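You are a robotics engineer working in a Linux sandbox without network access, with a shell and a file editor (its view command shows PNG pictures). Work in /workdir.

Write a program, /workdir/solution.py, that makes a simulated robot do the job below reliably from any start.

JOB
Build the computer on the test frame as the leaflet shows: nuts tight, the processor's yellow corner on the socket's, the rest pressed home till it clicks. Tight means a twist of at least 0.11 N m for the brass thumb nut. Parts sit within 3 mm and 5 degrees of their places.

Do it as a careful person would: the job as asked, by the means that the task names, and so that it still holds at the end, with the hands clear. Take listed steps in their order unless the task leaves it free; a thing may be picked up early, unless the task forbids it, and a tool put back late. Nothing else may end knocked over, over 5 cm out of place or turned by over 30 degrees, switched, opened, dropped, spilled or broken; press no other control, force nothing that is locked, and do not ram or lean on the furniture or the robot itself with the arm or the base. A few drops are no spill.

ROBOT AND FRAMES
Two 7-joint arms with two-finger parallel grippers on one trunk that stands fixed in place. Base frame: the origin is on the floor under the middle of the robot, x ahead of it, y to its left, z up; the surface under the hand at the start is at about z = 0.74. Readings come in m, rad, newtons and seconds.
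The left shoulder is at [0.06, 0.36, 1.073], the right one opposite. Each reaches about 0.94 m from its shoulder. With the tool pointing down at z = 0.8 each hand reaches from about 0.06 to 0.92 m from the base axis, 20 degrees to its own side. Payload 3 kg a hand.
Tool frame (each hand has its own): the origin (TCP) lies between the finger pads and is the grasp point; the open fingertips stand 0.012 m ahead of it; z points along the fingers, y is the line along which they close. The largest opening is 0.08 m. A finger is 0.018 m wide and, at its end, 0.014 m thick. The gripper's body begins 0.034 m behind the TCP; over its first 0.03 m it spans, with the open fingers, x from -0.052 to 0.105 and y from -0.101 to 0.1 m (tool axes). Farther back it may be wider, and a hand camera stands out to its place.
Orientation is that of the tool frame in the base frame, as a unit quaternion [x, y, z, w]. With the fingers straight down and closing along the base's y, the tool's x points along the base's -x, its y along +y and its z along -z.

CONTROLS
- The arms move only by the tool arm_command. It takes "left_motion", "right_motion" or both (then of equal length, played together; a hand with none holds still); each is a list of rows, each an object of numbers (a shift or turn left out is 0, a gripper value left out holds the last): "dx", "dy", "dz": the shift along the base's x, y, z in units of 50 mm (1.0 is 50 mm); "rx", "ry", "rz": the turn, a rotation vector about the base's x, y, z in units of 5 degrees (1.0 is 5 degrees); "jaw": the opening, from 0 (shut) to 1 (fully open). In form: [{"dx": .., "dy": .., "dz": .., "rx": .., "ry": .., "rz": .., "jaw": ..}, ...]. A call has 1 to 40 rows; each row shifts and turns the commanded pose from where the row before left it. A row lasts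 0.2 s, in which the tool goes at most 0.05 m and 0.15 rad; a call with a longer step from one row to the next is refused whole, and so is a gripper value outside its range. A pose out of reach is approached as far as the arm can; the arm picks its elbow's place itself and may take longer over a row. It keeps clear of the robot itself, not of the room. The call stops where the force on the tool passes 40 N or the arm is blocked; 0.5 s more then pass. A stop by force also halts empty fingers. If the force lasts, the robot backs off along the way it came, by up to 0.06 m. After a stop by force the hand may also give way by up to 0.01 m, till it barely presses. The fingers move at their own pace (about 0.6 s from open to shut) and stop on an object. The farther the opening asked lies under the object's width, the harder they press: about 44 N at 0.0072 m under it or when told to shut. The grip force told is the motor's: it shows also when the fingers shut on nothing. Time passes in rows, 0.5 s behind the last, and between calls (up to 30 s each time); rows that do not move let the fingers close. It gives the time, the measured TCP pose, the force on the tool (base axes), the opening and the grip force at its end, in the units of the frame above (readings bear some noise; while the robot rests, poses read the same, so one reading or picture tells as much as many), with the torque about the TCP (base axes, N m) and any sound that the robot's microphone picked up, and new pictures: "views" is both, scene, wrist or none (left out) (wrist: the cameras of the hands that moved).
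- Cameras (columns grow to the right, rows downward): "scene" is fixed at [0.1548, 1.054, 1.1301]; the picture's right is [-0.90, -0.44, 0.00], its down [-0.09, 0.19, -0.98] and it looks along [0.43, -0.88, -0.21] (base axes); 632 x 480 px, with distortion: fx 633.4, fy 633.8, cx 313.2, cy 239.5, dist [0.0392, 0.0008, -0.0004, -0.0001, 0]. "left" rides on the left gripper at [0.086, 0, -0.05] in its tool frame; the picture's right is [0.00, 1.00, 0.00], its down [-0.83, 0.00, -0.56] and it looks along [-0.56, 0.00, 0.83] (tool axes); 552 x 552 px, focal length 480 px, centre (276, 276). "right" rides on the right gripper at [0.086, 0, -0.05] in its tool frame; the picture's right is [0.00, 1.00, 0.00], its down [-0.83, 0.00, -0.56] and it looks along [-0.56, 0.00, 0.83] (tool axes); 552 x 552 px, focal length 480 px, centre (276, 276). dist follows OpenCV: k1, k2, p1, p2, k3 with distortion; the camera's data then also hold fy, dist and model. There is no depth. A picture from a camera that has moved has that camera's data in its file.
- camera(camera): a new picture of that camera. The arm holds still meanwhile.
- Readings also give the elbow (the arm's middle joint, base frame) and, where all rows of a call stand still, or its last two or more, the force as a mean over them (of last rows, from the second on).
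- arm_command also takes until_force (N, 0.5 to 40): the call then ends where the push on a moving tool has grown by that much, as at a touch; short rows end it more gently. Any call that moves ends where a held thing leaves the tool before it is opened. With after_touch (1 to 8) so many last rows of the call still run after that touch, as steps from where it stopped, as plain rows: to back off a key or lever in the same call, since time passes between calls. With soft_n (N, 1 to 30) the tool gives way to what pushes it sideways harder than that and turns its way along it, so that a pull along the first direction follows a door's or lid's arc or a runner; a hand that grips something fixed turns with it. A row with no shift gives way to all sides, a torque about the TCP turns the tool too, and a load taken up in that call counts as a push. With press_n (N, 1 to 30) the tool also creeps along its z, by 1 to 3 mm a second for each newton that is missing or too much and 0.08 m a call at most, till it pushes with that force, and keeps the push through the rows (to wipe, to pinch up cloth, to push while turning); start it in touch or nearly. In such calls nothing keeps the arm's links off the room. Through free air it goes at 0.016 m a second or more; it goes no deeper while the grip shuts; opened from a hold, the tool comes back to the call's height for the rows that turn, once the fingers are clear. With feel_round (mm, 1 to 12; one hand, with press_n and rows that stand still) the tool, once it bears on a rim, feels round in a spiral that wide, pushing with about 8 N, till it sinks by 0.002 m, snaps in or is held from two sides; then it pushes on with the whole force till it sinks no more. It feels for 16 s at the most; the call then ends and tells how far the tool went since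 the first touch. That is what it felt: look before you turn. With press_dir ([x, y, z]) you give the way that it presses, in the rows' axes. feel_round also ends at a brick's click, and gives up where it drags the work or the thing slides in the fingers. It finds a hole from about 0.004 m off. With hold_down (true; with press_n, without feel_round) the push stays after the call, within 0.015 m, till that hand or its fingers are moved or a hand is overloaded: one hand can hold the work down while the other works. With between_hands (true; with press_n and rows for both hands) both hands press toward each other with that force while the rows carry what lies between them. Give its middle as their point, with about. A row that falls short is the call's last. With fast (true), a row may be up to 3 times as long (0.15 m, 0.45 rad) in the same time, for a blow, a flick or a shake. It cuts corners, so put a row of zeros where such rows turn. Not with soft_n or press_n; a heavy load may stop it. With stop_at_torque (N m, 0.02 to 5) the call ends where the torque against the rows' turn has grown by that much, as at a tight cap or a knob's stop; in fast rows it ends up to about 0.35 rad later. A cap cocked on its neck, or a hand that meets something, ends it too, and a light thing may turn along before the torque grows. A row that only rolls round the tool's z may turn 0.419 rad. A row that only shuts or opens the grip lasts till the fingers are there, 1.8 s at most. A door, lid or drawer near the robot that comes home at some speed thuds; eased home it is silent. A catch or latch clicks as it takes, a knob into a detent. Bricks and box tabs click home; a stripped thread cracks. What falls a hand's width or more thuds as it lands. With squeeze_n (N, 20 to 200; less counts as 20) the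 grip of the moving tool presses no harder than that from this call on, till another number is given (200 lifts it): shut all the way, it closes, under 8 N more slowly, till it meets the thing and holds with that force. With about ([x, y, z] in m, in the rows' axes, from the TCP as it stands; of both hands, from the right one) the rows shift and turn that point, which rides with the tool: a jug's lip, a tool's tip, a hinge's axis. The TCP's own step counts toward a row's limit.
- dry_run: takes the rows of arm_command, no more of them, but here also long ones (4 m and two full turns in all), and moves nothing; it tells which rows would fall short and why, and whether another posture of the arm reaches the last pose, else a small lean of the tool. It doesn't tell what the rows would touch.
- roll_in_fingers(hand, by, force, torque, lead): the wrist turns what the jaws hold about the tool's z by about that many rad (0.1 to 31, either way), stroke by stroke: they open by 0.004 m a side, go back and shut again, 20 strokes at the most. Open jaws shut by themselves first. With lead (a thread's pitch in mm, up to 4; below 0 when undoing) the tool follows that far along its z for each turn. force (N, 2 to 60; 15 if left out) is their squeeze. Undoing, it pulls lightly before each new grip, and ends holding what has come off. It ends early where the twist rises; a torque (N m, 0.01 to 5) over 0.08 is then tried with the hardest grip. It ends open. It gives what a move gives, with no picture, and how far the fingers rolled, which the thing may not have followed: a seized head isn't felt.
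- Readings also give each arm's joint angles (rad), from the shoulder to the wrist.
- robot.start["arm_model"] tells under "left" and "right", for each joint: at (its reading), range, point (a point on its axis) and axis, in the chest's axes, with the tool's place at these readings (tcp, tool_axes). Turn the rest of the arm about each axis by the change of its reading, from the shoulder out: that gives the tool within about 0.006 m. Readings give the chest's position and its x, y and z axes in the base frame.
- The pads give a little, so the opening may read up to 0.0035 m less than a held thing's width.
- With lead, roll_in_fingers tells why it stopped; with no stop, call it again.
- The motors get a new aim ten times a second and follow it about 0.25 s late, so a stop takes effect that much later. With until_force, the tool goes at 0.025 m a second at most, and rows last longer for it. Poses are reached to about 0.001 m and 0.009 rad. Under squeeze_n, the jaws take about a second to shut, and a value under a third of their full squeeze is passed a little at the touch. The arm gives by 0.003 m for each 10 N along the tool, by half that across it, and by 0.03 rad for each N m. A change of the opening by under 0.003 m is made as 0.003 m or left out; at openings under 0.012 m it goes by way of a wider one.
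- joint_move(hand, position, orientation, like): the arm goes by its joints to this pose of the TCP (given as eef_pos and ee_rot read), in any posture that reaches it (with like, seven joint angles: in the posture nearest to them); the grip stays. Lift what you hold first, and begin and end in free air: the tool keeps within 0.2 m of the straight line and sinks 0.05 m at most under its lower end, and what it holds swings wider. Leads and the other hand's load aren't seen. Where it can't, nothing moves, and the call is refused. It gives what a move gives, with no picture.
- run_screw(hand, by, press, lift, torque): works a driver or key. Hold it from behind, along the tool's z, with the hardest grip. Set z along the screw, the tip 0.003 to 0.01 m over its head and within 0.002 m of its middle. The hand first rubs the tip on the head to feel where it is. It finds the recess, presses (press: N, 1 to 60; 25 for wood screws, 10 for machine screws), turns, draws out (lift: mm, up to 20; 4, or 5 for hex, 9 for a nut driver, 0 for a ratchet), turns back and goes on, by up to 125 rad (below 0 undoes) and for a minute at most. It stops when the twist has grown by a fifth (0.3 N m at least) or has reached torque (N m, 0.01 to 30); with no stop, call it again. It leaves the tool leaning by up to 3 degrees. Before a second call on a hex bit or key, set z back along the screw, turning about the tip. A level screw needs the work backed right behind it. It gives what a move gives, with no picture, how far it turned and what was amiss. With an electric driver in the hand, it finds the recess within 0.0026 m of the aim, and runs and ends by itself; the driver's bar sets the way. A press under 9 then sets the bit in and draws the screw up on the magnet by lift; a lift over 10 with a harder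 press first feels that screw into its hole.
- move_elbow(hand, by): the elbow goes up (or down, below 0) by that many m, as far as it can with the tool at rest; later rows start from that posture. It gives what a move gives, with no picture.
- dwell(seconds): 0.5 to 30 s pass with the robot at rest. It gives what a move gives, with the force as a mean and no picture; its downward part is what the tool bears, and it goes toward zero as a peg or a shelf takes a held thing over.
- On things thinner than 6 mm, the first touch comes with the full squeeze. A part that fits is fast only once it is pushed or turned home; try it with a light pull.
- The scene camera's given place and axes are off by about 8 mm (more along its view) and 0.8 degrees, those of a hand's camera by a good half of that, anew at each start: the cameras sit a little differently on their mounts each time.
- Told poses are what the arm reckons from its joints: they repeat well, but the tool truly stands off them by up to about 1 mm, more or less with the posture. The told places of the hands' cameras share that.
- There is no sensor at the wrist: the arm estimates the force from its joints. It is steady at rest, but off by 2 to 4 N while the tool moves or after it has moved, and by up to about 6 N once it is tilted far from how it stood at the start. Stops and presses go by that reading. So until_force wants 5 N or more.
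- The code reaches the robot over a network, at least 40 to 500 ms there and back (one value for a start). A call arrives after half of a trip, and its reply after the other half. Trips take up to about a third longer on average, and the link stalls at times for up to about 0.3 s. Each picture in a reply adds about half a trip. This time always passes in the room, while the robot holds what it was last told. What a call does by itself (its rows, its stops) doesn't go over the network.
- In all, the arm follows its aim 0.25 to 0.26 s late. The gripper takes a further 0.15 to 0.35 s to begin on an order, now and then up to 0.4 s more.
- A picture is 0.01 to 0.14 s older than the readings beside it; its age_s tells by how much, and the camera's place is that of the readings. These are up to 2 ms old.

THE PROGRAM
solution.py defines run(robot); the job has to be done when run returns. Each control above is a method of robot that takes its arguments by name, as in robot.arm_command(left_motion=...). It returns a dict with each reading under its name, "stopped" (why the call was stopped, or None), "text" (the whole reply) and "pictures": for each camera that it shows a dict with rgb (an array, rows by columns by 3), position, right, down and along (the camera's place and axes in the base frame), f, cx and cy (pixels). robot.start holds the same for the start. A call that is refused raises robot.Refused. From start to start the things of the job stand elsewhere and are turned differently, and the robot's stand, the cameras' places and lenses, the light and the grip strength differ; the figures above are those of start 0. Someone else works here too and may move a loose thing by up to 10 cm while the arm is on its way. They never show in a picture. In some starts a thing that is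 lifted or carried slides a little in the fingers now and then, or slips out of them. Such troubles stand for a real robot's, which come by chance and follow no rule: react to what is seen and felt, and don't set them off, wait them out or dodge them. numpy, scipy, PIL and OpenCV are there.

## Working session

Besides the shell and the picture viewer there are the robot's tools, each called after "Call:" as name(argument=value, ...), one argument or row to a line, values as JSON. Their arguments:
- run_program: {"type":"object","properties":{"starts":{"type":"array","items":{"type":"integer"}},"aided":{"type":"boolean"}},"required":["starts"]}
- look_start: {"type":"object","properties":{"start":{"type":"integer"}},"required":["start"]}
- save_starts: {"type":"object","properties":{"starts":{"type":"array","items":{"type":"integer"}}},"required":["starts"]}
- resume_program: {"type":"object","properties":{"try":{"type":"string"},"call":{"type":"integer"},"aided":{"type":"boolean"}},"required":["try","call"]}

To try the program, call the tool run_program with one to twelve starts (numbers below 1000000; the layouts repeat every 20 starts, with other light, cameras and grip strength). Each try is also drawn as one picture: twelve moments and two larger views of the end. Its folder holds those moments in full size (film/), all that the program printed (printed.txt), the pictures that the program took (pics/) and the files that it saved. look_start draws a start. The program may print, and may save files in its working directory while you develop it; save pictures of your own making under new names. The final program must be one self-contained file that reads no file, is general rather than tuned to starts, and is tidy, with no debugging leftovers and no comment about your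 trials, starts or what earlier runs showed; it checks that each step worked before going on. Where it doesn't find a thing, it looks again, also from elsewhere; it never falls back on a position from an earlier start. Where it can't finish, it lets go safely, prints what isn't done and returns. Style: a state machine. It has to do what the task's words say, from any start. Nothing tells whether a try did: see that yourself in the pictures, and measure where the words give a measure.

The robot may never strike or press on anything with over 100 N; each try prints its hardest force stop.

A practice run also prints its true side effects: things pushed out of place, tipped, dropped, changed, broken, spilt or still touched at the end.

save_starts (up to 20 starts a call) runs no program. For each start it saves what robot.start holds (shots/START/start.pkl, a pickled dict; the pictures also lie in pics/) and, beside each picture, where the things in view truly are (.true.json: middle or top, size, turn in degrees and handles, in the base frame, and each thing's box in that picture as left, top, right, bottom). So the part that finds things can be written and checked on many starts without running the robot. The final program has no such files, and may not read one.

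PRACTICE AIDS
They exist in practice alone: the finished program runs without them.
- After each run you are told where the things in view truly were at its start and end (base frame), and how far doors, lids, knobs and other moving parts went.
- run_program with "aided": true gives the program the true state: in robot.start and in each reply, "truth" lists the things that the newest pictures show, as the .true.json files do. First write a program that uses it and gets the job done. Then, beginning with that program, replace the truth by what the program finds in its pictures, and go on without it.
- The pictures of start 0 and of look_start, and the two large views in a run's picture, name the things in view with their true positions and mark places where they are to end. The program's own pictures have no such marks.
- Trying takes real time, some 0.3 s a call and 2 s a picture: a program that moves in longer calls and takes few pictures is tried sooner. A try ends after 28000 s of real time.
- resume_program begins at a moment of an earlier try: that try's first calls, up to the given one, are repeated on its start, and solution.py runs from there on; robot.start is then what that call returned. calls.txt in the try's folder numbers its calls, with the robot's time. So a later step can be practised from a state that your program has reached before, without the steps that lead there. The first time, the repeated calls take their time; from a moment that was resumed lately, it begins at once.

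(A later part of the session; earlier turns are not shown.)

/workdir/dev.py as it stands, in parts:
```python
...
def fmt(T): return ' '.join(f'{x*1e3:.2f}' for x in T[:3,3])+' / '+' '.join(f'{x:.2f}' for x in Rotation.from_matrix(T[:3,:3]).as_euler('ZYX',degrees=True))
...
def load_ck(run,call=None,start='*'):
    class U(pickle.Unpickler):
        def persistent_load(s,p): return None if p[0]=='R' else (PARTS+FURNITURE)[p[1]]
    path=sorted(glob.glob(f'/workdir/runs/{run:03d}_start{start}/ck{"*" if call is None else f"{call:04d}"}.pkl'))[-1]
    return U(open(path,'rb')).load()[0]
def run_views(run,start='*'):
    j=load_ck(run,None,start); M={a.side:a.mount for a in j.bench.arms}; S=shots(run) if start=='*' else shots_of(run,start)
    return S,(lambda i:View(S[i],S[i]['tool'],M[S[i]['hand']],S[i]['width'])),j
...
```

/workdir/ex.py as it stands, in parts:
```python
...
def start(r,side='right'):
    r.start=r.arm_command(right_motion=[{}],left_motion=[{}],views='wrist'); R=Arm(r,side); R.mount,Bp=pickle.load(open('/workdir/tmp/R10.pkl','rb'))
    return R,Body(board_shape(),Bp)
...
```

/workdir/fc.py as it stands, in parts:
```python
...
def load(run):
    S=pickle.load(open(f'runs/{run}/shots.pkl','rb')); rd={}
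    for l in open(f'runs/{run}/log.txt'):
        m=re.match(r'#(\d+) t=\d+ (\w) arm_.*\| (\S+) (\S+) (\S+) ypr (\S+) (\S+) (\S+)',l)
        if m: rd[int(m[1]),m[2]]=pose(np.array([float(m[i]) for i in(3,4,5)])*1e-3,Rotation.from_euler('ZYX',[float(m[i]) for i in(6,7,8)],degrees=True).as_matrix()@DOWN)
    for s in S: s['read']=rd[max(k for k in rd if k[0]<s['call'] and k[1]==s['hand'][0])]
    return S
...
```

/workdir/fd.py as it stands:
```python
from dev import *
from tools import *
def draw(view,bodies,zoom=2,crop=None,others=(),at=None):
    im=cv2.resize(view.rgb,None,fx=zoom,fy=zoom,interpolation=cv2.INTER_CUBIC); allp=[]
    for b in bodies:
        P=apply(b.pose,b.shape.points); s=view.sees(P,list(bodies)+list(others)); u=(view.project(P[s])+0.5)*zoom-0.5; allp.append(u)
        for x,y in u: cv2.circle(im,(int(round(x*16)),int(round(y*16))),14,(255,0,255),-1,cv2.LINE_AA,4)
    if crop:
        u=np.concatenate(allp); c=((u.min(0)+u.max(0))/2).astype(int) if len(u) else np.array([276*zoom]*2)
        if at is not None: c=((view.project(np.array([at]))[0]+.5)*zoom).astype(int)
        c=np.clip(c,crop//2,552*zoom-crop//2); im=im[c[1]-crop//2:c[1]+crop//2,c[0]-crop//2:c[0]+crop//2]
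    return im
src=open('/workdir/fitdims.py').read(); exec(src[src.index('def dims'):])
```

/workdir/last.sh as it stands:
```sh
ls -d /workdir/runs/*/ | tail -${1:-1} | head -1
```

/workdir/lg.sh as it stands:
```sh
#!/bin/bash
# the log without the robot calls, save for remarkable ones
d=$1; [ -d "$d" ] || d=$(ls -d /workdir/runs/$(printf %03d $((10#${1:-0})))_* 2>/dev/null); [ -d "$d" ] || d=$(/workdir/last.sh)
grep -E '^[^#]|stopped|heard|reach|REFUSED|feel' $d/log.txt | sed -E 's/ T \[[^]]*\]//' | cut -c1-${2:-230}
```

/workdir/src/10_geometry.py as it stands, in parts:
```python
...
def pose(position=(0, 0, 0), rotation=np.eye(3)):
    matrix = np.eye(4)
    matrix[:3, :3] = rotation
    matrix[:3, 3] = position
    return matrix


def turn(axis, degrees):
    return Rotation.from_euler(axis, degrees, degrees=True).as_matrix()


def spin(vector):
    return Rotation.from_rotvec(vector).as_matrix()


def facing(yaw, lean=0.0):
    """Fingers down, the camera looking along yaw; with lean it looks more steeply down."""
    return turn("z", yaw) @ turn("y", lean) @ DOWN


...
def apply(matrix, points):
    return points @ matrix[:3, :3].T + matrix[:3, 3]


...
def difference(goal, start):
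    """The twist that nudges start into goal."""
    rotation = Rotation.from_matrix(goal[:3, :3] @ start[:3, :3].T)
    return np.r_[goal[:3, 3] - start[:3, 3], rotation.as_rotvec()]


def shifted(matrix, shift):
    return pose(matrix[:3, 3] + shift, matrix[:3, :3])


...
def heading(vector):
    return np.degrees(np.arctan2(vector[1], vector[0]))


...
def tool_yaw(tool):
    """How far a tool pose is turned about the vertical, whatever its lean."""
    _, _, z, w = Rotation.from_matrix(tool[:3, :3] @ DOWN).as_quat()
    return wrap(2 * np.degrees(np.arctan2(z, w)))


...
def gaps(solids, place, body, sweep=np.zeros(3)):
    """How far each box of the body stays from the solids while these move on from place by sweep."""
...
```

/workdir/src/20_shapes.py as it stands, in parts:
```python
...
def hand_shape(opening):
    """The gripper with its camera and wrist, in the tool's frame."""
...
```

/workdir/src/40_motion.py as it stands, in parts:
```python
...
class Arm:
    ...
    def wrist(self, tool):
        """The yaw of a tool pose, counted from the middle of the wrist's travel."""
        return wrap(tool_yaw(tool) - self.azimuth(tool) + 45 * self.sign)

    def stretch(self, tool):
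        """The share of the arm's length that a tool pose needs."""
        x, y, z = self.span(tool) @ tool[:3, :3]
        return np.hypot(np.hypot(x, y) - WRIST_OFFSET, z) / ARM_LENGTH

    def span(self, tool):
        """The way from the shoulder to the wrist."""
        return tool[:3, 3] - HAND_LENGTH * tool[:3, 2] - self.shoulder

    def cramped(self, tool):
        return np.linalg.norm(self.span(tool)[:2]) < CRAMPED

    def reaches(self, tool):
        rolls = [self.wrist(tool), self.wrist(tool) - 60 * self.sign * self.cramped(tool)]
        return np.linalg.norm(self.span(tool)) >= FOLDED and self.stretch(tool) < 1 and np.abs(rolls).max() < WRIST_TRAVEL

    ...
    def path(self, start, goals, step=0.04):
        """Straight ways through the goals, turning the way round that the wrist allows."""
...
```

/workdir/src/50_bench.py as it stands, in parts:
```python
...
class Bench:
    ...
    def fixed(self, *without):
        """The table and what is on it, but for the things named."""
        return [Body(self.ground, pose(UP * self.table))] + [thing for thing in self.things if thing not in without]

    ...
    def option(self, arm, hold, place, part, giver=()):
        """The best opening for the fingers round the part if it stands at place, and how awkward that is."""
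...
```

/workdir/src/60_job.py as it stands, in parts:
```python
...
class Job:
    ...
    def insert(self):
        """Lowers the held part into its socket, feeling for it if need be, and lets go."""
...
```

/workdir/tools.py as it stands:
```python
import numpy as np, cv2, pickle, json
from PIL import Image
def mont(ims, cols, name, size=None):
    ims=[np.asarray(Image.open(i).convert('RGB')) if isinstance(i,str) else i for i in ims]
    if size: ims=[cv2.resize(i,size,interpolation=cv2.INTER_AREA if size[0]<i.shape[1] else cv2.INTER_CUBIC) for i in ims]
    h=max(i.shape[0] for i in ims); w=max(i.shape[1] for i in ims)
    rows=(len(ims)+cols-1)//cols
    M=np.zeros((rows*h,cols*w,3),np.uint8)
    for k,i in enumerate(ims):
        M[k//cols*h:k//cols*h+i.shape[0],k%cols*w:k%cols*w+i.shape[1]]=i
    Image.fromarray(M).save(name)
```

```bash
cd /workdir; F='settled\|follow\|detect\|move by'; ./lg.sh runs/030_start34 200 | grep -v "$F" | sed -n '/find:proc/,$p' | head -60; echo; ./lg.sh runs/030_start33 200 | grep -v "$F" | sed -n '/find:proc/,$p' | head -50
```

```text
== find:processor try 0 real 205 call 75
== pick:processor try 0 real 210 call 78
    plan none | none | none
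    calibrated True 7 0.57 391.07 -119.68 765.65 / -98.46 0.11 -0.07 mount 2.60 4.13 -2.65 / -0.56 -0.46 -0.64
== find:processor try 0 real 266 call 97
== pick:processor try 0 real 282 call 100
    plan none | none | none
    examine heat sink 1v 0.59 @ 311.80 -479.59 744.39 / -88.94 -0.03 -0.04 d 0.37 -6.56 0.39 / -0.07 0.01 0.04 0.7s
    examine heat sink 2v 0.60/0.58 @ 311.94 -479.62 744.59 / -89.00 -0.06 -0.03 d 0.14 -0.04 0.20 / -0.03 -0.01 -0.06 0.1s
    examine heat sink 2v 0.59/0.57 @ 311.94 -479.64 744.61 / -88.99 -0.07 -0.02 d 0.01 -0.02 0.02 / -0.01 -0.01 0.01 0.1s
    grip 0.29 0.03 -0.61 / 0.02 0.07 0.03 seen -0.03 0.03 -0.46 / 0.02 -0.01 0.03 0.55
== set_aside:processor try 0 real 311 call 110
REFUSED arm_command row 8 steps farther than a row can; nothing moved
== recover:processor try 1 real 319 call 112
== set_aside:processor try 1 real 319 call 112
#114 t=274 r arm_ motion=40 _force=7 | 340.5 -366.3 790.2 ypr 91.1 -0.1 0.1 F [-0.1, 0.3, -1.7] w 53.6/36 stopped in row 26 (right hand): the force on the tool changed by as much as was asked; the com
!! TROUBLE set_aside the right hand was stopped on its way
== recover:processor try 2 real 330 call 114
== set_aside:processor try 2 real 333 call 115
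REFUSED arm_command row 8 steps farther than a row can; nothing moved
== recover:processor try 3 real 335 call 115
== set_aside:processor try 3 real 335 call 115
#118 t=289 r arm_ motion=12 _force=7 | 355.1 -130.7 805.7 ypr 91.1 0.1 0.1 F [-0.9, -0.4, -0.2] w 53.6/35 stopped in row 4 (right hand): the force on the tool changed by as much as was asked; the comm
!! TROUBLE set_aside the right hand was stopped on its way
== recover:processor try 4 real 348 call 118
== set_aside:processor try 4 real 350 call 119
    elbow [0.1889, -0.12, 1.253] [-1.976, -0.742, 2.843, 1.81, 0.34, 0.639, -0.923]
    on seat heat sink -246.52 18.82 -9.64 / 9.41 -0.02 0.23 0.59
== find:processor try 5 real 373 call 127
== pick:processor try 5 real 383 call 131
    plan none | none | none
!! TROUBLE pick no hand can get at the processor
== recover:processor try 6 real 383 call 131
== find:processor try 6 real 383 call 131
== pick:processor try 6 real 389 call 134
    plan none | none | none
!! TROUBLE pick no hand can get at the processor
== recover:processor try 7 real 389 call 134
== finish:processor try 7 real 389 call 134
END real 391

== find:processor try 0 real 217 call 81
== pick:processor try 0 real 223 call 84
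    plan 1.70 right hold 0.00 0.00 12.40 / 180.00 0.00 0.00 open 45.4 yaw 90 | none | 1.20 right hold 0.00 0.00 12.40 / 180.00 0.00 0.00 open 49.4 yaw 89
    calibrated True 7 0.59 394.37 -173.91 765.43 / -90.97 0.09 -0.02 mount -1.04 -0.56 -1.73 / -0.23 0.65 0.05
== find:processor try 0 real 277 call 102
== pick:processor try 0 real 290 call 105
    plan 1.69 right hold 0.00 0.00 12.40 / 180.00 0.00 0.00 open 45.4 yaw 89 | none | 1.20 right hold 0.00 0.00 12.40 / 180.00 0.00 0.00 open 49.4 yaw 89
    measure_base base 2v 0.60/0.59 @ 394.91 -173.66 765.81 / -90.93 0.07 0.03 d 0.54 0.25 0.38 / -0.02 -0.05 0.03 1.0s
    examine processor 1v 0.50 @ 304.86 -466.00 753.07 / -90.63 -0.08 -0.24 d 1.91 0.07 0.27 / -0.07 0.07 -0.01 0.3s
#112 t=286 r arm_ motion=7 | 326.8 -442.5 831.3 ypr 89.5 0.0 0.2 F [0.3, 0.7, -1.2] w 44.9/0 right hand out of reach, approached as far as the arm can: row 4 (row 4: the arm would meet the robot's bod
!! TROUBLE pick the right hand was stopped on its way
== recover:processor try 1 real 311 call 112
== find:processor try 1 real 311 call 112
== pick:processor try 1 real 321 call 115
    plan 1.79 right hold 0.00 0.00 12.40 / 180.00 0.00 0.00 open 45.4 yaw 89 | none | 1.32 right hold 0.00 0.00 12.40 / 180.00 0.00 0.00 open 49.4 yaw 89
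    measure_base base 2v 0.57/0.53 @ 394.44 -173.36 765.48 / -90.94 0.04 -0.02 d -0.48 0.30 -0.33 / 0.04 0.02 -0.00 1.0s
    examine processor 1v 0.56 @ 304.60 -465.97 753.02 / -90.49 -0.14 -0.29 d 0.87 -0.42 -0.05 / -0.03 0.04 0.31 0.3s
#123 t=315 r arm_ motion=7 | 326.6 -443.7 831.3 ypr 89.1 0.1 0.4 F [0.9, 0.3, -0.8] w 44.9/0 right hand out of reach, approached as far as the arm can: row 4 (row 4: the arm would meet the robot's bod
!! TROUBLE pick the right hand was stopped on its way
== recover:processor try 2 real 339 call 123
== find:processor try 2 real 339 call 123
== pick:processor try 2 real 346 call 126
    plan 2.03 right hold 0.00 0.00 12.40 / 180.00 0.00 0.00 open 45.4 yaw 89 | none | 1.59 right hold 0.00 0.00 12.40 / 180.00 0.00 0.00 open 49.4 yaw 89
    measure_base base 2v 0.55/0.52 @ 394.91 -173.56 765.73 / -90.98 0.12 0.02 d 0.47 -0.19 0.26 / 0.12 -0.02 -0.04 1.0s
    examine processor 1v 0.50 @ 304.65 -465.87 752.83 / -90.48 -0.19 -0.37 d 1.24 -0.09 -0.19 / -0.06 0.05 0.04 0.4s
#133 t=344 r arm_ motion=7 | 326.2 -443.3 830.6 ypr 89.4 0.2 0.1 F [0.7, -0.6, -0.4] w 44.9/0 right hand out of reach, approached as far as the arm can: row 4 (row 4: the arm would meet the robot's bo
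!! TROUBLE pick the right hand was stopped on its way
== recover:processor try 3 real 363 call 133
== find:processor try 3 real 363 call 133
== pick:processor try 3 real 370 call 136
    plan 2.07 right hold 0.00 0.00 12.40 / 180.00 0.00 0.00 open 45.4 yaw 90 | none | 1.61 right hold 0.00 0.00 12.40 / 180.00 0.00 0.00 open 49.4 yaw 89
    measure_base base 2v 0.57/0.54 @ 394.74 -173.47 765.80 / -90.91 0.09 0.00 d -0.17 0.09 0.07 / 0.09 -0.01 0.07 1.1s
    examine processor 1v 0.58 @ 304.78 -466.07 753.31 / -90.41 -0.23 -0.46 d 1.52 -0.05 0.48 / -0.06 0.04 -0.03 0.4s
#143 t=372 r arm_ motion=7 | 324.7 -446.2 830.8 ypr 89.5 0.2 0.6 F [0.1, 1.1, -0.8] w 44.9/0 right hand out of reach, approached as far as the arm can: row 4 (row 4: the arm would meet the robot's bod
!! TROUBLE pick the right hand was stopped on its way
== recover:processor try 4 real 386 call 143
== find:processor try 4 real 386 call 143
== pick:processor try 4 real 392 call 146
    plan 1.58 right hold 0.00 0.00 12.40 / 180.00 0.00 0.00 open 45.4 yaw 90 | none | 1.78 right hold 0.00 0.00 12.40 / 180.00 0.00 0.00 open 49.4 yaw 89
    measure_base base 2v 0.57/0.55 @ 394.43 -173.73 765.58 / -90.97 0.02 0.01 d -0.32 -0.27 -0.22 / 0.02 -0.01 -0.06 1.1s
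    examine processor 1v 0.56 @ 304.70 -466.23 753.35 / -90.42 -0.32 -0.59 d 1.78 -0.45 0.04 / -0.09 0.09 -0.06 0.5s
#153 t=401 r arm_ motion=7 | 325.5 -444.1 831.1 ypr 89.9 0.1 0.4 F [1.7, 0.7, 0.0] w 44.9/0 right hand out of reach, approached as far as the arm can: row 4 (row 4: the arm would meet the robot's body
!! TROUBLE pick the right hand was stopped on its way
== recover:processor try 5 real 409 call 153
== find:processor try 5 real 409 call 153
== pick:processor try 5 real 416 call 156
    plan 1.85 right hold 0.00 0.00 12.40 / 180.00 0.00 0.00 open 45.4 yaw 90 | none | 1.69 right hold 0.00 0.00 12.40 / 180.00 0.00 0.00 open 49.4 yaw 89
    measure_base base 2v 0.57/0.53 @ 394.68 -173.72 765.63 / -91.02 0.04 0.02 d 0.25 0.01 0.05 / 0.04 -0.02 -0.05 1.2s
    examine processor 1v 0.54 @ 304.85 -466.24 753.08 / -90.33 -0.28 -0.59 d 1.06 -0.18 -0.27 / 0.06 -0.04 0.12 0.5s
#164 t=430 r arm_ motion=7 | 325.0 -446.3 831.0 ypr 89.6 0.4 0.6 F [0.7, -0.6, -1.5] w 44.9/0 right hand out of reach, approached as far as the arm can: row 4 (row 4: the arm would meet the robot's bo
```

```bash
cd /workdir; sed -n '/^#105/,/^#113/p' runs/030_start33/log.txt | cut -c1-520; sed -n '/^#120/,/^#123/p' runs/030_start33/log.txt | cut -c1-220; cat > t3.py <<'E'
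from dev import *
j=load_ck(30,100,34); b=j.bench
part=b.all(PROCESSOR)[0]; b.whim=0
print([ (t.kind.name,fmt(t.pose),round(t.score,2)) for t in b.things])
for arm in b.arms[1:]:
    for hold in part.kind.holds:
        tool=part.pose@hold.pose
        print(arm.side,round(tool_yaw(tool)),'wrist',round(arm.wrist(tool)),'cramped',arm.cramped(tool),np.linalg.norm(arm.span(tool)),arm.stretch(tool),arm.reaches(tool),b.option(arm,hold,part.pose,part).cost)
        for t in b.fixed(part):
            g=gaps(hand_shape(.0374+.0032).solids,tool,t,UP*.06).min()
            if g<.005: print('    ',getattr(t,'kind',FRAME).name,g)
print(arm.shoulder)
E
python3 t3.py; python3 - <<'E'
import pickle
s=pickle.load(open('/workdir/shots/0/start.pkl','rb')); print(s['arm_model']['right'])
E
```

```text
#105 shot 33 right find:processor
== pick:processor try 0 real 290 call 105
    plan 1.69 right hold 0.00 0.00 12.40 / 180.00 0.00 0.00 open 45.4 yaw 89 | none | 1.20 right hold 0.00 0.00 12.40 / 180.00 0.00 0.00 open 49.4 yaw 89
#106 t=272 r arm_ motion=20 | 455.7 -172.8 904.2 ypr 88.9 11.8 0.1 F [-1.4, 1.3, 0.4] T [-0.12, -0.07, 0.1] w 79.9/0
#107 shot 34 right pick:processor
#108 t=276 r arm_ motion=8 | 355.4 -171.4 903.9 ypr 88.9 11.8 0.1 F [-0.7, 0.4, 0.3] T [0.04, 0.11, -0.04] w 79.9/0
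#109 shot 35 right pick:processor
    measure_base base 2v 0.60/0.59 @ 394.91 -173.66 765.81 / -90.93 0.07 0.03 d 0.54 0.25 0.38 / -0.02 -0.05 0.03 1.0s
#110 t=282 r arm_ motion=13 | 348.2 -423.7 831.0 ypr 89.4 0.0 0.3 F [-0.8, 0.1, -0.8] T [-0.23, 0.08, 0.05] w 44.9/0
#111 shot 36 right pick:processor
    examine processor 1v 0.50 @ 304.86 -466.00 753.07 / -90.63 -0.08 -0.24 d 1.91 0.07 0.27 / -0.07 0.07 -0.01 0.3s
#112 t=286 r arm_ motion=7 | 326.8 -442.5 831.3 ypr 89.5 0.0 0.2 F [0.3, 0.7, -1.2] T [0.05, 0.15, 0.21] w 44.9/0 right hand out of reach, approached as far as the arm can: row 4 (row 4: the arm would meet the robot's body; short by 0.031 m and 0.0 rad)
!! TROUBLE pick the right hand was stopped on its way
== recover:processor try 1 real 311 call 112
== find:processor try 1 real 311 call 112
#113 t=288 r arm_ motion=5 | 326.8 -443.7 970.3 ypr 89.4 0.1 0.2 F [-0.2, 0.7, -1.9] T [-0.1, 0.05, -0.04] w 44.9/0
#120 shot 39 right pick:processor
    measure_base base 2v 0.57/0.53 @ 394.44 -173.36 765.48 / -90.94 0.04 -0.02 d -0.48 0.30 -0.33 / 0.04 0.02 -0.00 1.0s
#121 t=312 r arm_ motion=13 | 348.3 -423.6 831.6 ypr 89.1 -0.1 0.4 F [-0.5, 0.2, -1.8] T [0.04, 0.08, 0.07] w 44.9/0
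#122 shot 40 right pick:processor
    examine processor 1v 0.56 @ 304.60 -465.97 753.02 / -90.49 -0.14 -0.29 d 0.87 -0.42 -0.05 / -0.03 0.04 0.31 0.3s
#123 t=315 r arm_ motion=7 | 326.6 -443.7 831.3 ypr 89.1 0.1 0.4 F [0.9, 0.3, -0.8] T [-0.16, 0.22, -0.01] w 44.9/0 right hand out of reach, approached as far as the arm can: row 4 (row 4: the arm would meet the robot's 
[('computer', '391.07 -119.68 765.65 / -98.46 0.11 -0.07', np.float64(0.7)), ('component tray', '364.10 -390.37 740.00 / -89.51 0.09 -0.32', np.float64(0.68)), ('mainboard tray', '391.71 192.54 740.00 / -86.35 0.33 -0.22', np.float64(0.56)), ('leaflet', '646.92 -98.67 872.17 / -91.48 -0.43 60.15', np.float64(0.56)), ('power module', '395.54 -402.81 744.00 / -89.07 -0.20 -0.09', np.float64(0.78)), ('chipset cooler', '474.15 -305.96 744.00 / -88.80 0.09 0.07', np.float64(0.81)), ('processor', '309.48 -404.19 752.80 / -88.78 -0.04 -0.11', np.float64(0.67)), ('memory module', '343.23 -298.14 744.50 / -88.99 0.50 -0.15', np.float64(0.75)), ('heat sink', '311.43 -473.02 744.00 / -88.98 0.04 -0.03', np.float64(0.66)), ('fan', '401.55 -477.46 744.00 / -88.95 0.08 0.19', np.float64(0.69)), ('memory module', '343.98 -338.25 744.50 / -88.98 0.31 -0.09', np.float64(0.74)), ('graphics card', '495.00 -436.68 743.50 / -89.63 0.32 -0.05', np.float64(0.34))]
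right -89 wrist -124 cramped True 0.2715739645053191 0.26953883658203354 True inf
     component tray -2.5201241161423166e-05
right 91 wrist 56 cramped True 0.2715739645053191 0.2695388365820334 True inf
     component tray -2.5201241161423166e-05
[ 0.0601 -0.3601  1.0727]
{'at': [0.15307, -0.25587, 0.15045, 2.60159, 0.05236, 0.79412, 0.25918], 'range': [[-2.86234, 2.86234], [-1.72788, 1.72788], [-2.86234, 2.86234], [0.10472, 3.03687], [-2.86234, 2.86234], [-0.57596, 3.12414], [-3.64774, 2.07694]], 'point': [[0.06, -0.36, 0.0], [0.06, -0.36, 0.0], [-0.019, -0.3722, 0.3057], [0.0571, -0.3479, 0.3264], [0.3762, -0.258, 0.1158], [0.3762, -0.258, 0.1158], [0.4612, -0.2353, 0.0088]], 'axis': [[0.0, 0.0, 1.0], [-0.1525, 0.9883, 0.0], [-0.2501, -0.0386, 0.9674], [-0.2941, 0.955, -0.0379], [0.6888, 0.1842, -0.7012], [-0.259, 0.9659, -0.0007], [-0.0002, -0.0007, -1.0]], 'slides': [False, False, False, False, False, False, False], 'tcp': [0.4612, -0.2354, -0.0912], 'tool_axes': [[-1.0, -0.0028, 0.0002], [-0.0028, 1.0, -0.0007], [-0.0002, -0.0007, -1.0]]}
```

```bash
cd /workdir; cp solution.py stub_nonut.py; cat > solution.py <<'E'
import sys; sys.path.insert(0,'/workdir')
from dev import *
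def run(robot):
    class S: pass
    r=robot
    def show(rep): print('  at',rep['right_eef_pos'],'j',rep['right_joint angles'],'el',rep['right_elbow'],[l[:300] for l in rep['text'].split('\n') if 'reach' in l or 'stopped' in l])
    rep=r.arm_command(right_motion=[{}]); show(rep)
    p=np.array(rep['right_eef_pos'])
    def dry(goal,rz=0):
        d=(np.array(goal)-p)/.05
        t=r.dry_run(right_motion=[dict(dx=d[0],dy=d[1],dz=d[2],rz=rz/5)])['text']; print(goal,rz,t[:420].replace('\n',' | '))
    for g in ([.305,-.466,.81],[.305,-.466,.765],[.305,-.466,.87],[.305,-.40,.81],[.305,-.36,.81],[.305,-.5,.81],[.315,-.466,.81],[.32,-.466,.79]):
        dry(g)
    dry([.305,-.466,.81],-180); dry([.305,-.466,.81],-90)
    for by in (-0.05,-0.1):
        rep=r.move_elbow(hand='right',by=by); show(rep); dry([.305,-.466,.81]); dry([.305,-.466,.765])
    rep=r.move_elbow(hand='right',by=.3); show(rep); dry([.305,-.466,.81]); dry([.305,-.466,.765])
E
cat > t4.py <<'E'
from fd import *
S,V,j=run_views(30,34); b=j.bench
ims=[]
for i,s in enumerate(S):
    if s['tag'].startswith('survey') and s['hand']=='right': ims.append(draw(V(i),b.all(PARTS_TRAY),zoom=1))
mont(ims,2,'v.png')
E
python3 t4.py; ./lg.sh runs/030_start34 200 | head -30
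```

```text
BEGIN 20:35:42
== survey:mainboard try 0 real 0 call 0
    detect test frame [('431.33 169.40 740.00 / -86.33 0.17 0.05', 0.35), ('355.11 218.34 740.00 / -86.55 0.01 0.06', 0.3)] 0.7s
    detect mainboard tray [('389.61 194.82 740.00 / -86.43 0.17 -0.03', 0.48), ('358.59 193.15 740.00 / -86.44 -0.01 -0.03', 0.47)] 0.5s
    detect component tray [] 0.3s
    detect test frame [('381.29 -117.06 740.00 / -99.06 0.52 -0.03', 0.7)] 0.4s
    detect component tray [] 0.2s
    detect component tray [('363.78 -389.00 740.00 / -89.48 0.06 -0.28', 0.68), ('390.48 -390.28 740.00 / -89.43 0.00 -0.29', 0.63), ('381.98 -372.34 740.00 / -179.35 -0.06 0.03', 0.4)] 0.7s
    detect leaflet [('637.77 -97.33 872.17 / -91.24 -0.06 60.82', 0.43)] 0.7s
    detect processor [('301.44 -402.63 752.80 / -89.50 -0.02 -0.02', 0.66), ('297.72 -487.60 752.80 / -44.58 0.01 -0.01', 0.48)] 1.6s
    detect chipset cooler [('465.84 -306.59 744.00 / -89.52 0.02 0.00', 0.71), ('306.97 -485.55 744.00 / -44.66 0.03 -0.00', 0.2)] 0.8s
    detect heat sink [('303.15 -477.25 744.00 / -89.46 -0.01 -0.07', 0.55)] 1.2s
    detect fan [('392.08 -475.98 744.00 / -89.09 0.17 -0.05', 0.48)] 0.8s
    detect power module [('387.52 -402.11 744.00 / -89.75 -0.11 0.00', 0.78), ('387.53 -402.11 744.00 / -89.74 -0.11 -0.00', 0.78), ('387.53 -402.11 744.00 / -89.74 -0.11 0.01', 0.78)] 2.9s
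    detect memory module [('335.57 -297.94 744.50 / -89.51 0.08 -0.12', 0.58), ('336.36 -297.97 744.50 / -89.62 0.07 0.04', 0.53), ('336.16 -337.72 744.50 / -89.44 0.06 -0.06', 0.48), ('336.67 -337.68
    detect graphics card [('495.00 -436.68 743.50 / -89.63 0.32 -0.05', 0.34), ('495.42 -436.76 743.50 / -89.33 0.44 0.06', 0.33)] 1.7s
    detect mainboard [('329.98 150.86 754.30 / -136.29 0.12 -0.07', 0.62), ('339.99 140.38 754.30 / -136.30 0.18 0.06', 0.29), ('315.58 165.93 754.30 / -136.25 0.25 0.20', 0.25)] 2.9s
== choose:mainboard try 0 real 57 call 18
== find:mainboard try 0 real 57 call 18
== pick:mainboard try 0 real 63 call 20
    plan 0.32 left hold -73.30 0.00 29.00 / 90.00 0.00 0.00 open 36.0 yaw -46 | none | 0.37 left hold -73.30 0.00 29.00 / 90.00 0.00 0.00 open 36.0 yaw -9
    calibrated True 7 0.66 328.65 149.28 754.43 / -136.60 0.08 -0.12 mount -1.01 -0.67 -3.59 / 0.04 -0.07 0.31
== find:mainboard try 0 real 134 call 40
== pick:mainboard try 0 real 139 call 42
    plan 0.32 left hold -73.30 0.00 29.00 / 90.00 0.00 0.00 open 36.0 yaw -47 | none | 0.37 left hold -73.30 0.00 29.00 / 90.00 0.00 0.00 open 36.0 yaw -9
    measure_base test frame 2v 0.41/0.36 @ 390.52 -120.07 739.32 / -98.54 0.51 0.07 d 9.22 -3.01 -0.68 / -0.03 -0.10 0.52 0.4s
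    examine mainboard 1v 0.55 @ 328.40 148.94 754.61 / -136.59 0.06 -0.07 d 0.08 -0.28 0.18 / -0.18 -0.03 0.06 1.2s
    examine mainboard 2v 0.51/0.42 @ 328.47 148.85 754.71 / -136.57 0.05 -0.04 d 0.07 -0.09 0.10 / -0.02 -0.01 0.02 0.2s
    examine mainboard 2v 0.52/0.42 @ 328.50 148.79 754.72 / -136.57 0.02 -0.07 d 0.03 -0.06 0.01 / -0.00 0.03 0.00 0.2s
    settled 0.13 0.35 0.05 / -0.19 0.01 -0.05
```

View /workdir/v.png

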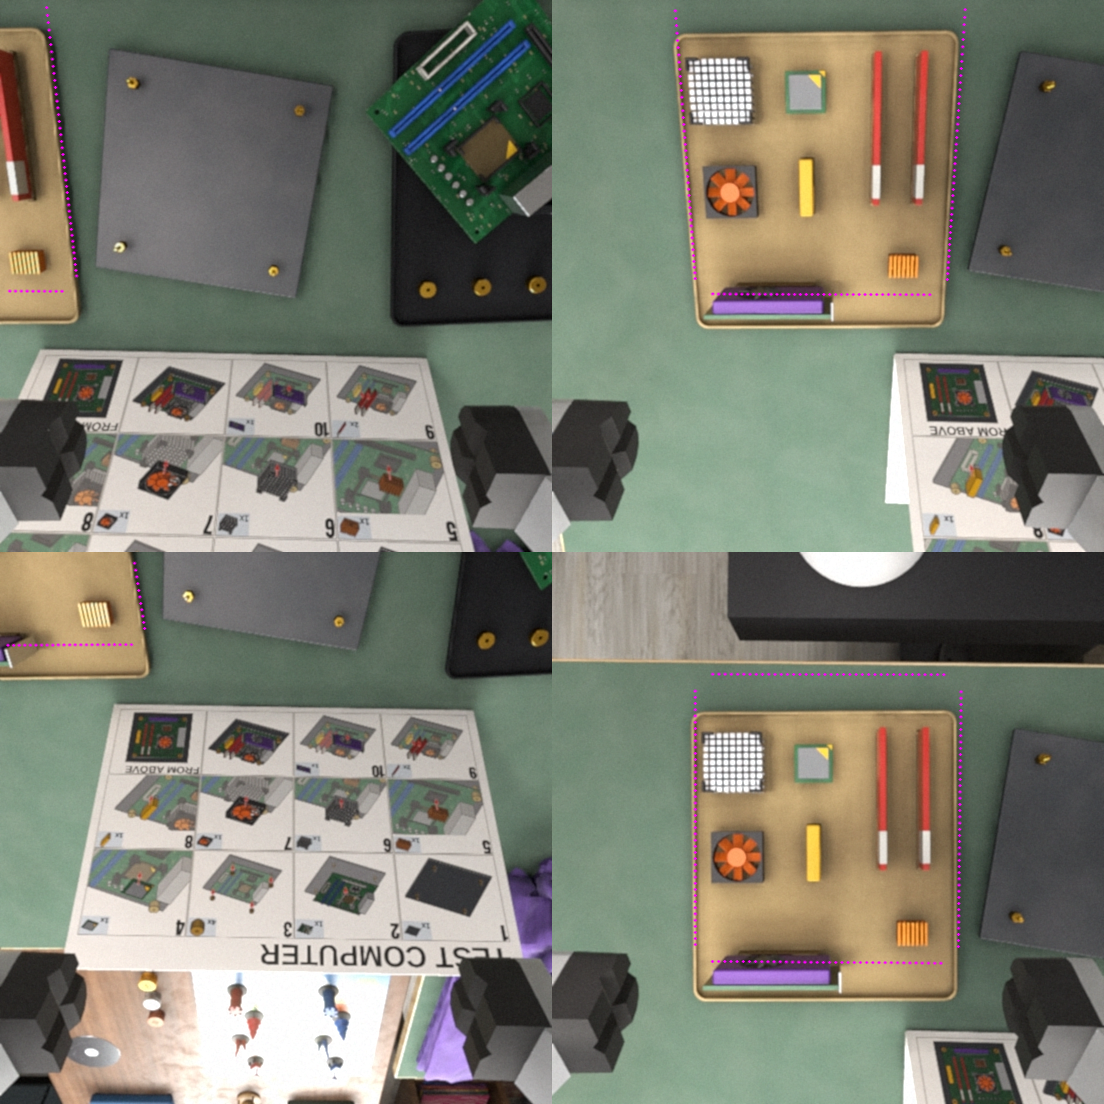

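Call:
resume_program(
  try="030_start33",
  call=111,
)

```text
start 33: the program ran to its end; ended at 295 s after 20 calls; force stops 0; side effects: none; picture: runs/031_start33/film.png
truly, at the start (base frame, m): test frame middle [0.394, -0.174, 0.758], turned -92.0 degrees; mainboard middle [0.364, 0.092, 0.77], turned -92.0 degrees; processor middle [0.303, -0.465, 0.755], turned -91.0 degrees; brass thumb nut middle [0.496, 0.178, 0.752], turned -92.0 degrees; brass thumb nut middle [0.495, 0.123, 0.752], turned -92.0 degrees; brass thumb nut middle [0.493, 0.068, 0.752], turned -92.0 degrees; brass thumb nut middle [0.491, 0.013, 0.752], turned -92.0 degrees; processor heat sink middle [0.303, -0.54, 0.762], turned -91.0 degrees; processor fan middle [0.393, -0.541, 0.751], turned -91.0 degrees; copper chipset cooler middle [0.471, -0.372, 0.752], turned -91.0 degrees; yellow power module middle [0.404, -0.441, 0.75], turned 88.0 degrees; red memory module middle [0.341, -0.361, 0.761], turned -91.0 degrees; red memory module middle [0.34, -0.401, 0.761], turned -91.0 degrees; purple graphics card middle [0.497, -0.503, 0.78], turned -91.0 degrees; beige component tray middle [0.394, -0.456, 0.749], turned -91.0 degrees; computer leaflet middle [0.699, -0.173, 0.873], turned -92.0 degrees
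truly, at the end (base frame, m): test frame middle [0.394, -0.174, 0.758], turned -92.0 degrees; mainboard middle [0.393, -0.173, 0.781], turned -91.0 degrees; processor middle [0.303, -0.465, 0.755], turned -91.0 degrees; brass thumb nut middle [0.496, 0.178, 0.752], turned -92.0 degrees; brass thumb nut middle [0.495, 0.123, 0.752], turned -92.0 degrees; brass thumb nut middle [0.493, 0.068, 0.752], turned -92.0 degrees; brass thumb nut middle [0.491, 0.013, 0.752], turned -92.0 degrees; processor heat sink middle [0.303, -0.54, 0.762], turned -91.0 degrees; processor fan middle [0.393, -0.541, 0.751], turned -91.0 degrees; copper chipset cooler middle [0.471, -0.372, 0.752], turned -91.0 degrees; yellow power module middle [0.404, -0.441, 0.75], turned 88.0 degrees; red memory module middle [0.341, -0.361, 0.761], turned -91.0 degrees; red memory module middle [0.34, -0.401, 0.761], turned -91.0 degrees; purple graphics card middle [0.497, -0.503, 0.78], turned -91.0 degrees; beige component tray middle [0.394, -0.456, 0.749], turned -91.0 degrees; black mainboard tray middle [0.394, 0.111, 0.746], turned -92.0 degrees
he robot's body; short by 0.024 m and 0.0 rad; another posture of the arm reaches the last pose)
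[0.315, -0.466, 0.81] 0 right hand would fall short: row 1 (row 1: the arm would meet the robot's body; short by 0.022 m and 0.0 rad; another posture of the arm reaches the last pose)
[0.32, -0.466, 0.79] 0 right hand would fall short: row 1 (row 1: joint 4 at its end (1 is at the shoulder); short by 0.033 m and 0.0 rad; another posture of the arm reaches the last pose)
[0.305, -0.466, 0.81] -180 right hand would fall short: row 1 (row 1: the arm would meet the robot's body; short by 0.035 m and 1.728 rad; another posture of the arm reaches the last pose)
[0.305, -0.466, 0.81] -90 right hand would fall short: row 1 (row 1: the arm would meet the robot's body; short by 0.035 m and 0.855 rad; another posture of the arm reaches the last pose)
  at [0.348, -0.424, 0.8311] j [0.764, -0.216, -1.211, 2.997, -0.742, 0.305, -1.276] el [0.0851, -0.4431, 1.388] ['right hand out of reach, approached as far as the arm can: row 1']
[0.305, -0.466, 0.81] 0 right hand would fall short: row 1 (row 1: the arm would meet the robot's body; short by 0.039 m and 0.0 rad; another posture of the arm reaches the last pose)
[0.305, -0.466, 0.765] 0 right hand would fall short: row 1 (row 1: the arm would meet the robot's body; short by 0.066 m and 0.0 rad; another posture of the arm reaches the last pose)
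  at [0.348, -0.4238, 0.8312] j [0.764, -0.216, -1.21, 2.997, -0.742, 0.305, -1.278] el [0.0851, -0.4431, 1.388] ['right hand out of reach, approached as far as the arm can: row 1']
[0.305, -0.466, 0.81] 0 right hand would fall short: row 1 (row 1: the arm would meet the robot's body; short by 0.039 m and 0.0 rad; another posture of the arm reaches the last pose)
[0.305, -0.466, 0.765] 0 right hand would fall short: row 1 (row 1: the arm would meet the robot's body; short by 0.066 m and 0.0 rad; another posture of the arm reaches the last pose)
  at [0.348, -0.4239, 0.8312] j [0.559, -0.161, -0.948, 3.018, -0.539, 0.262, -1.415] el [0.093, -0.4181, 1.393] ['right hand out of reach, approached as far as the arm can: row 1']
[0.305, -0.466, 0.81] 0 right hand would fall short: row 1 (row 1: the arm would meet the robot's body; short by 0.036 m and 0.0 rad; another posture of the arm reaches the last pose)
[0.305, -0.466, 0.765] 0 right hand would fall short: row 1 (row 1: the arm would meet the robot's body; short by 0.064 m and 0.0 rad; another posture of the arm reaches the last pose)
```

```bash
cd /workdir; cut -c1-260 runs/031_start33/printed.txt | head -12; grep -B3 -A3 "elbow\|joint" runs/030_start33/log.txt | cut -c1-200 | head -60
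```

```text
  at [0.348, -0.4238, 0.8313] j [0.504, -0.154, -0.878, 3.021, -0.496, 0.255, -1.443] el [0.0942, -0.4139, 1.3932] []
[0.305, -0.466, 0.81] 0 right hand would fall short: row 1 (row 1: the arm would meet the robot's body; short by 0.036 m and 0.0 rad; another posture of the arm reaches the last pose)
[0.305, -0.466, 0.765] 0 right hand would fall short: row 1 (row 1: the arm would meet the robot's body; short by 0.064 m and 0.0 rad; another posture of the arm reaches the last pose)
[0.305, -0.466, 0.87] 0 right hand would fall short: row 1 (row 1: the arm would meet the robot's body; short by 0.034 m and 0.0 rad; another posture of the arm reaches the last pose)
[0.305, -0.4, 0.81] 0 right hand would fall short: row 1 (row 1: the arm would meet the robot's body; short by 0.038 m and 0.0 rad; another posture of the arm reaches the last pose)
[0.305, -0.36, 0.81] 0 right hand would fall short: row 1 (row 1: the arm would meet the robot's body; short by 0.059 m and 0.0 rad; another posture of the arm reaches the last pose)
[0.305, -0.5, 0.81] 0 right hand would fall short: row 1 (row 1: the arm would meet the robot's body; short by 0.024 m and 0.0 rad; another posture of the arm reaches the last pose)
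[0.315, -0.466, 0.81] 0 right hand would fall short: row 1 (row 1: the arm would meet the robot's body; short by 0.022 m and 0.0 rad; another posture of the arm reaches the last pose)
[0.32, -0.466, 0.79] 0 right hand would fall short: row 1 (row 1: joint 4 at its end (1 is at the shoulder); short by 0.033 m and 0.0 rad; another posture of the arm reaches the last pose)
[0.305, -0.466, 0.81] -180 right hand would fall short: row 1 (row 1: the arm would meet the robot's body; short by 0.035 m and 1.728 rad; another posture of the arm reaches the last pose)
[0.305, -0.466, 0.81] -90 right hand would fall short: row 1 (row 1: the arm would meet the robot's body; short by 0.035 m and 0.855 rad; another posture of the arm reaches the last pose)
  at [0.348, -0.424, 0.8311] j [0.764, -0.216, -1.211, 2.997, -0.742, 0.305, -1.276] el [0.0851, -0.4431, 1.388] ['right hand out of reach, approached as far as the arm can: row 1']
```

```bash
cd /workdir; cat > ik.py <<'E'
from dev import *
class Kin:
    def __init__(s,m): s.m={k:np.array(v) for k,v in m.items()}; s.base=np.array([0,0,1.0728])
    def fk(s,q):
        T=np.eye(4); P=[]
        for a,p,d in zip(s.m['axis'],s.m['point'],q-s.m['at']):
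            P.append(apply(T,p)+s.base); R=spin(a/np.linalg.norm(a)*d); T=T@pose(p-R@p,R)
        return shifted(T@pose(s.m['tcp'],s.m['tool_axes'].T),s.base),P
    def ik(s,tool,psi,q0):
        c=tool[:3,3]-.2104*tool[:3,2]; sh=s.m['point'][0]+s.base
        w=c+turn('z',heading(sh-c)+psi)[:,0]*.088
        def f(q):
            T,P=s.fk(q); return np.r_[difference(T,tool)*[1,1,1,.3,.3,.3],(P[4]-w)[:2]]
        r=least_squares(f,q0); return r.x,np.abs(r.fun).max(),s.fk(r.x)[1]
if __name__=='__main__':
    st=pickle.load(open('/workdir/shots/0/start.pkl','rb')); K=Kin(st['arm_model']['right'])
    print(fmt(K.fk(np.array([0.504, -0.154, -0.878, 3.021, -0.496, 0.255, -1.443]))[0]))
    for z in (.765,.81,.9):
      tool=pose([.305,-.466,z],facing(89))
      for sg in (1,-1):
        q=np.array([-.4,-.2,0,3.0,0,.2,-1.5])
        for psi in np.arange(0,121,15)*sg:
            q,e,P=K.ik(tool,psi,q); print(z,psi,np.round(q,2),round(e,4),np.round(P[3],3))
E
python3 ik.py
```

```text
348.18 -423.37 831.28 / -90.73 0.01 179.64
0.765 0 [-0.41  0.22 -0.    3.06 -0.   -0.13 -1.96] 0.0 [ 0.197 -0.419  1.364]
0.765 15 [-0.3   0.23 -0.21  3.05 -0.36 -0.13 -1.7 ] 0.0 [ 0.198 -0.421  1.363]
0.765 30 [-0.24  0.24 -0.36  3.01 -0.71 -0.13 -1.44] 0.0 [ 0.2   -0.424  1.361]
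0.765 45 [-0.25  0.26 -0.42  2.96 -1.03 -0.12 -1.18] 0.0 [ 0.202 -0.431  1.358]
0.765 60 [-0.39  0.27 -0.32  2.9  -1.34 -0.09 -0.91] 0.0 [ 0.198 -0.445  1.356]
0.765 75 [ 0.07  0.4  -0.75  2.83 -1.57 -0.27 -0.62] 0.0019 [ 0.242 -0.404  1.341]
0.765 90 [-0.01  0.39 -0.67  2.77 -1.8  -0.25 -0.39] 0.0 [ 0.24  -0.413  1.34 ]
0.765 105 [-0.14  0.38 -0.53  2.71 -2.05 -0.21 -0.13] 0.0 [ 0.237 -0.426  1.339]
0.765 120 [-0.21  0.39 -0.42  2.65 -2.28 -0.2   0.13] 0.0 [ 0.238 -0.432  1.337]
0.765 0 [-0.41  0.22 -0.    3.06 -0.   -0.13 -1.96] 0.0 [ 0.197 -0.419  1.364]
0.765 -15 [-0.52  0.23  0.21  3.05  0.36 -0.13 -2.22] 0.0 [ 0.198 -0.419  1.363]
0.765 -30 [-0.58  0.24  0.36  3.01  0.71 -0.13 -2.49] 0.0 [ 0.203 -0.418  1.361]
0.765 -45 [-0.57  0.26  0.42  2.96  1.03 -0.12 -2.75] 0.0 [ 0.209 -0.415  1.358]
0.765 -60 [-0.42  0.27  0.32  2.9   1.34 -0.09 -3.01] 0.0 [ 0.217 -0.402  1.356]
0.765 -75 [-0.89  0.4   0.75  2.83  1.57 -0.27 -3.31] 0.002 [ 0.216 -0.463  1.341]
0.765 -90 [-0.81  0.39  0.67  2.77  1.79 -0.25 -3.53] 0.0 [ 0.222 -0.456  1.34 ]
0.765 -105 [-0.68  0.38  0.53  2.71  2.04 -0.21 -3.79] 0.0 [ 0.229 -0.444  1.339]
0.765 -120 [-0.61  0.39  0.42  2.65  2.27 -0.2  -4.06] 0.0 [ 0.234 -0.441  1.337]
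0.81 0 [-0.41 -0.05  0.    3.11 -0.    0.08 -1.96] 0.0 [ 0.12  -0.386  1.393]
0.81 15 [ 0.13 -0.06 -0.67  3.1  -0.4   0.09 -1.7 ] 0.0 [ 0.112 -0.405  1.392]
0.81 30 [ 0.68 -0.1  -1.35  3.06 -0.78  0.14 -1.44] 0.0 [ 0.1   -0.431  1.389]
0.81 45 [ 0.87 -0.26 -1.64  3.01 -1.16  0.28 -1.18] 0.0 [ 0.067 -0.479  1.377]
0.81 60 [ 0.78 -0.91 -1.72  2.96 -1.57  0.89 -1.02] 0.0039 [-0.066 -0.598  1.258]
0.81 75 [ 0.8  -0.99 -1.74  2.92 -1.57  0.98 -1.03] 0.0132 [-0.071 -0.612  1.234]
0.81 90 [ 0.83 -1.09 -1.75  2.88 -1.57  1.08 -1.04] 0.0196 [-0.075 -0.627  1.205]
0.81 105 [ 0.86 -1.19 -1.75  2.85 -1.57  1.19 -1.03] 0.0277 [-0.073 -0.639  1.177]
0.81 120 [ 0.9  -1.27 -1.75  2.81 -1.57  1.28 -1.02] 0.0365 [-0.066 -0.65   1.154]
0.81 0 [-0.41 -0.05  0.    3.11 -0.    0.08 -1.96] 0.0 [ 0.12  -0.386  1.393]
0.81 -15 [-0.94 -0.06  0.67  3.1   0.4   0.09 -2.22] 0.0 [ 0.128 -0.367  1.392]
0.81 -30 [-1.5  -0.1   1.35  3.06  0.78  0.14 -2.49] 0.0 [ 0.139 -0.34   1.389]
0.81 -45 [-1.69 -0.26  1.64  3.01  1.16  0.28 -2.75] 0.0 [ 0.152 -0.284  1.377]
0.81 -60 [-1.59 -0.91  1.72  2.96  1.57  0.89 -2.91] 0.004 [ 0.148 -0.105  1.257]
0.81 -75 [-1.62 -0.99  1.74  2.92  1.57  0.98 -2.89] 0.015 [ 0.154 -0.092  1.233]
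0.81 -90 [-1.64 -1.09  1.75  2.88  1.57  1.08 -2.88] 0.0249 [ 0.162 -0.079  1.205]
0.81 -105 [-1.68 -1.19  1.75  2.85  1.57  1.19 -2.89] 0.0331 [ 0.172 -0.072  1.177]
0.81 -120 [-1.72 -1.27  1.75  2.81  1.57  1.28 -2.91] 0.0392 [ 0.185 -0.069  1.154]
0.9 0 [-0.41 -0.57 -0.    3.13 -0.    0.58 -1.96] 0.0 [-0.031 -0.32   1.384]
0.9 15 [-0.13 -0.59 -0.43  3.12 -0.41  0.62 -1.7 ] 0.0 [-0.058 -0.379  1.377]
0.9 30 [ 0.18 -0.72 -0.86  3.08 -0.81  0.76 -1.44] 0.0 [-0.093 -0.452  1.346]
0.9 45 [ 0.5  -1.14 -1.26  3.02 -1.21  1.18 -1.18] 0.0 [-0.145 -0.561  1.228]
0.9 60 [ 0.68 -2.02 -1.5   2.97 -1.57  2.03 -1.05] 0.0049 [-0.111 -0.605  0.941]
0.9 75 [ 0.73 -2.08 -1.49  2.93 -1.57  2.09 -1.04] 0.0124 [-0.093 -0.608  0.925]
0.9 90 [ 0.8  -2.13 -1.47  2.88 -1.57  2.16 -1.02] 0.0175 [-0.072 -0.612  0.913]
0.9 105 [ 0.87 -2.17 -1.45  2.84 -1.57  2.21 -1.  ] 0.0251 [-0.05  -0.617  0.904]
0.9 120 [ 0.94 -2.19 -1.43  2.81 -1.57  2.26 -0.97] 0.0333 [-0.03  -0.621  0.899]
0.9 0 [-0.41 -0.57 -0.    3.13 -0.    0.58 -1.96] 0.0 [-0.031 -0.32   1.384]
0.9 -15 [-0.69 -0.59  0.43  3.12  0.41  0.62 -2.22] 0.0 [-0.007 -0.261  1.377]
0.9 -30 [-1.   -0.72  0.86  3.08  0.81  0.76 -2.49] 0.0 [ 0.022 -0.186  1.346]
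0.9 -45 [-1.32 -1.14  1.26  3.02  1.21  1.18 -2.75] 0.0 [ 0.066 -0.073  1.228]
0.9 -60 [-1.5  -2.02  1.5   2.97  1.57  2.03 -2.87] 0.0049 [ 0.121 -0.068  0.941]
0.9 -75 [-1.55 -2.08  1.49  2.93  1.57  2.09 -2.88] 0.0139 [ 0.137 -0.079  0.925]
0.9 -90 [-1.61 -2.13  1.47  2.88  1.57  2.16 -2.9 ] 0.0223 [ 0.154 -0.091  0.913]
0.9 -105 [-1.68 -2.17  1.45  2.84  1.57  2.21 -2.93] 0.0295 [ 0.172 -0.104  0.904]
0.9 -120 [-1.76 -2.19  1.43  2.81  1.57  2.26 -2.96] 0.0351 [ 0.189 -0.116  0.899]
```

```bash
cd /workdir; cat > solution.py <<'E'
import sys; sys.path.insert(0,'/workdir')
from dev import *
def run(robot):
    r=robot; S={}
    def show(rep,t=''):
        S['p']=np.array(rep['right_eef_pos']); print(t,'at',rep['right_eef_pos'],'j',rep['right_joint angles'],'el',rep['right_elbow'],[l[50:200] for l in rep['text'].split('\n') if 'reach' in l or 'stopped' in l])
    def rows(goals,rz=0):
        out=[];p=S['p']
        for g in goals:
            d=(np.array(g)-p)/.05; n=int(np.linalg.norm(d)/.6)+1; out+=[dict(dx=d[0]/n,dy=d[1]/n,dz=d[2]/n)]*n; p=np.array(g)
        return out
    def go(*g): show(r.arm_command(right_motion=rows(g)),'go')
    def dry(*g):
        t=r.dry_run(right_motion=rows(g))['text']; print('   dry',g[-1],t[11:150].replace('\n',' | '))
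    show(r.arm_command(right_motion=[{}]))
    go([.40,-.42,.83],[.40,-.42,.93])
    for yaw,j3 in((89,0.0),(89,.4),(89,.9),(-91,.5),(-91,-.5)):
        q=Rotation.from_matrix(facing(yaw)).as_quat().tolist()
        try: show(r.joint_move(hand='right',position=[.40,-.42,.93],orientation=q,like=[-.17-j3,-.4,j3,2.8,j3/2,.7,-1.7 if yaw>0 else 1.4]),f'JM {yaw} {j3}')
        except r.Refused as e: print('refused',e); continue
        for x,y in((.305,-.466),(.305,-.40),(.295,-.40),(.285,-.466)):
            dry([x+.045,y,.84],[x,y,.81],[x,y,.765])
        go([.35,-.466,.84],[.305,-.466,.81]); go([.40,-.42,.85],[.40,-.42,.93])
E
```

```text
(no output)
```

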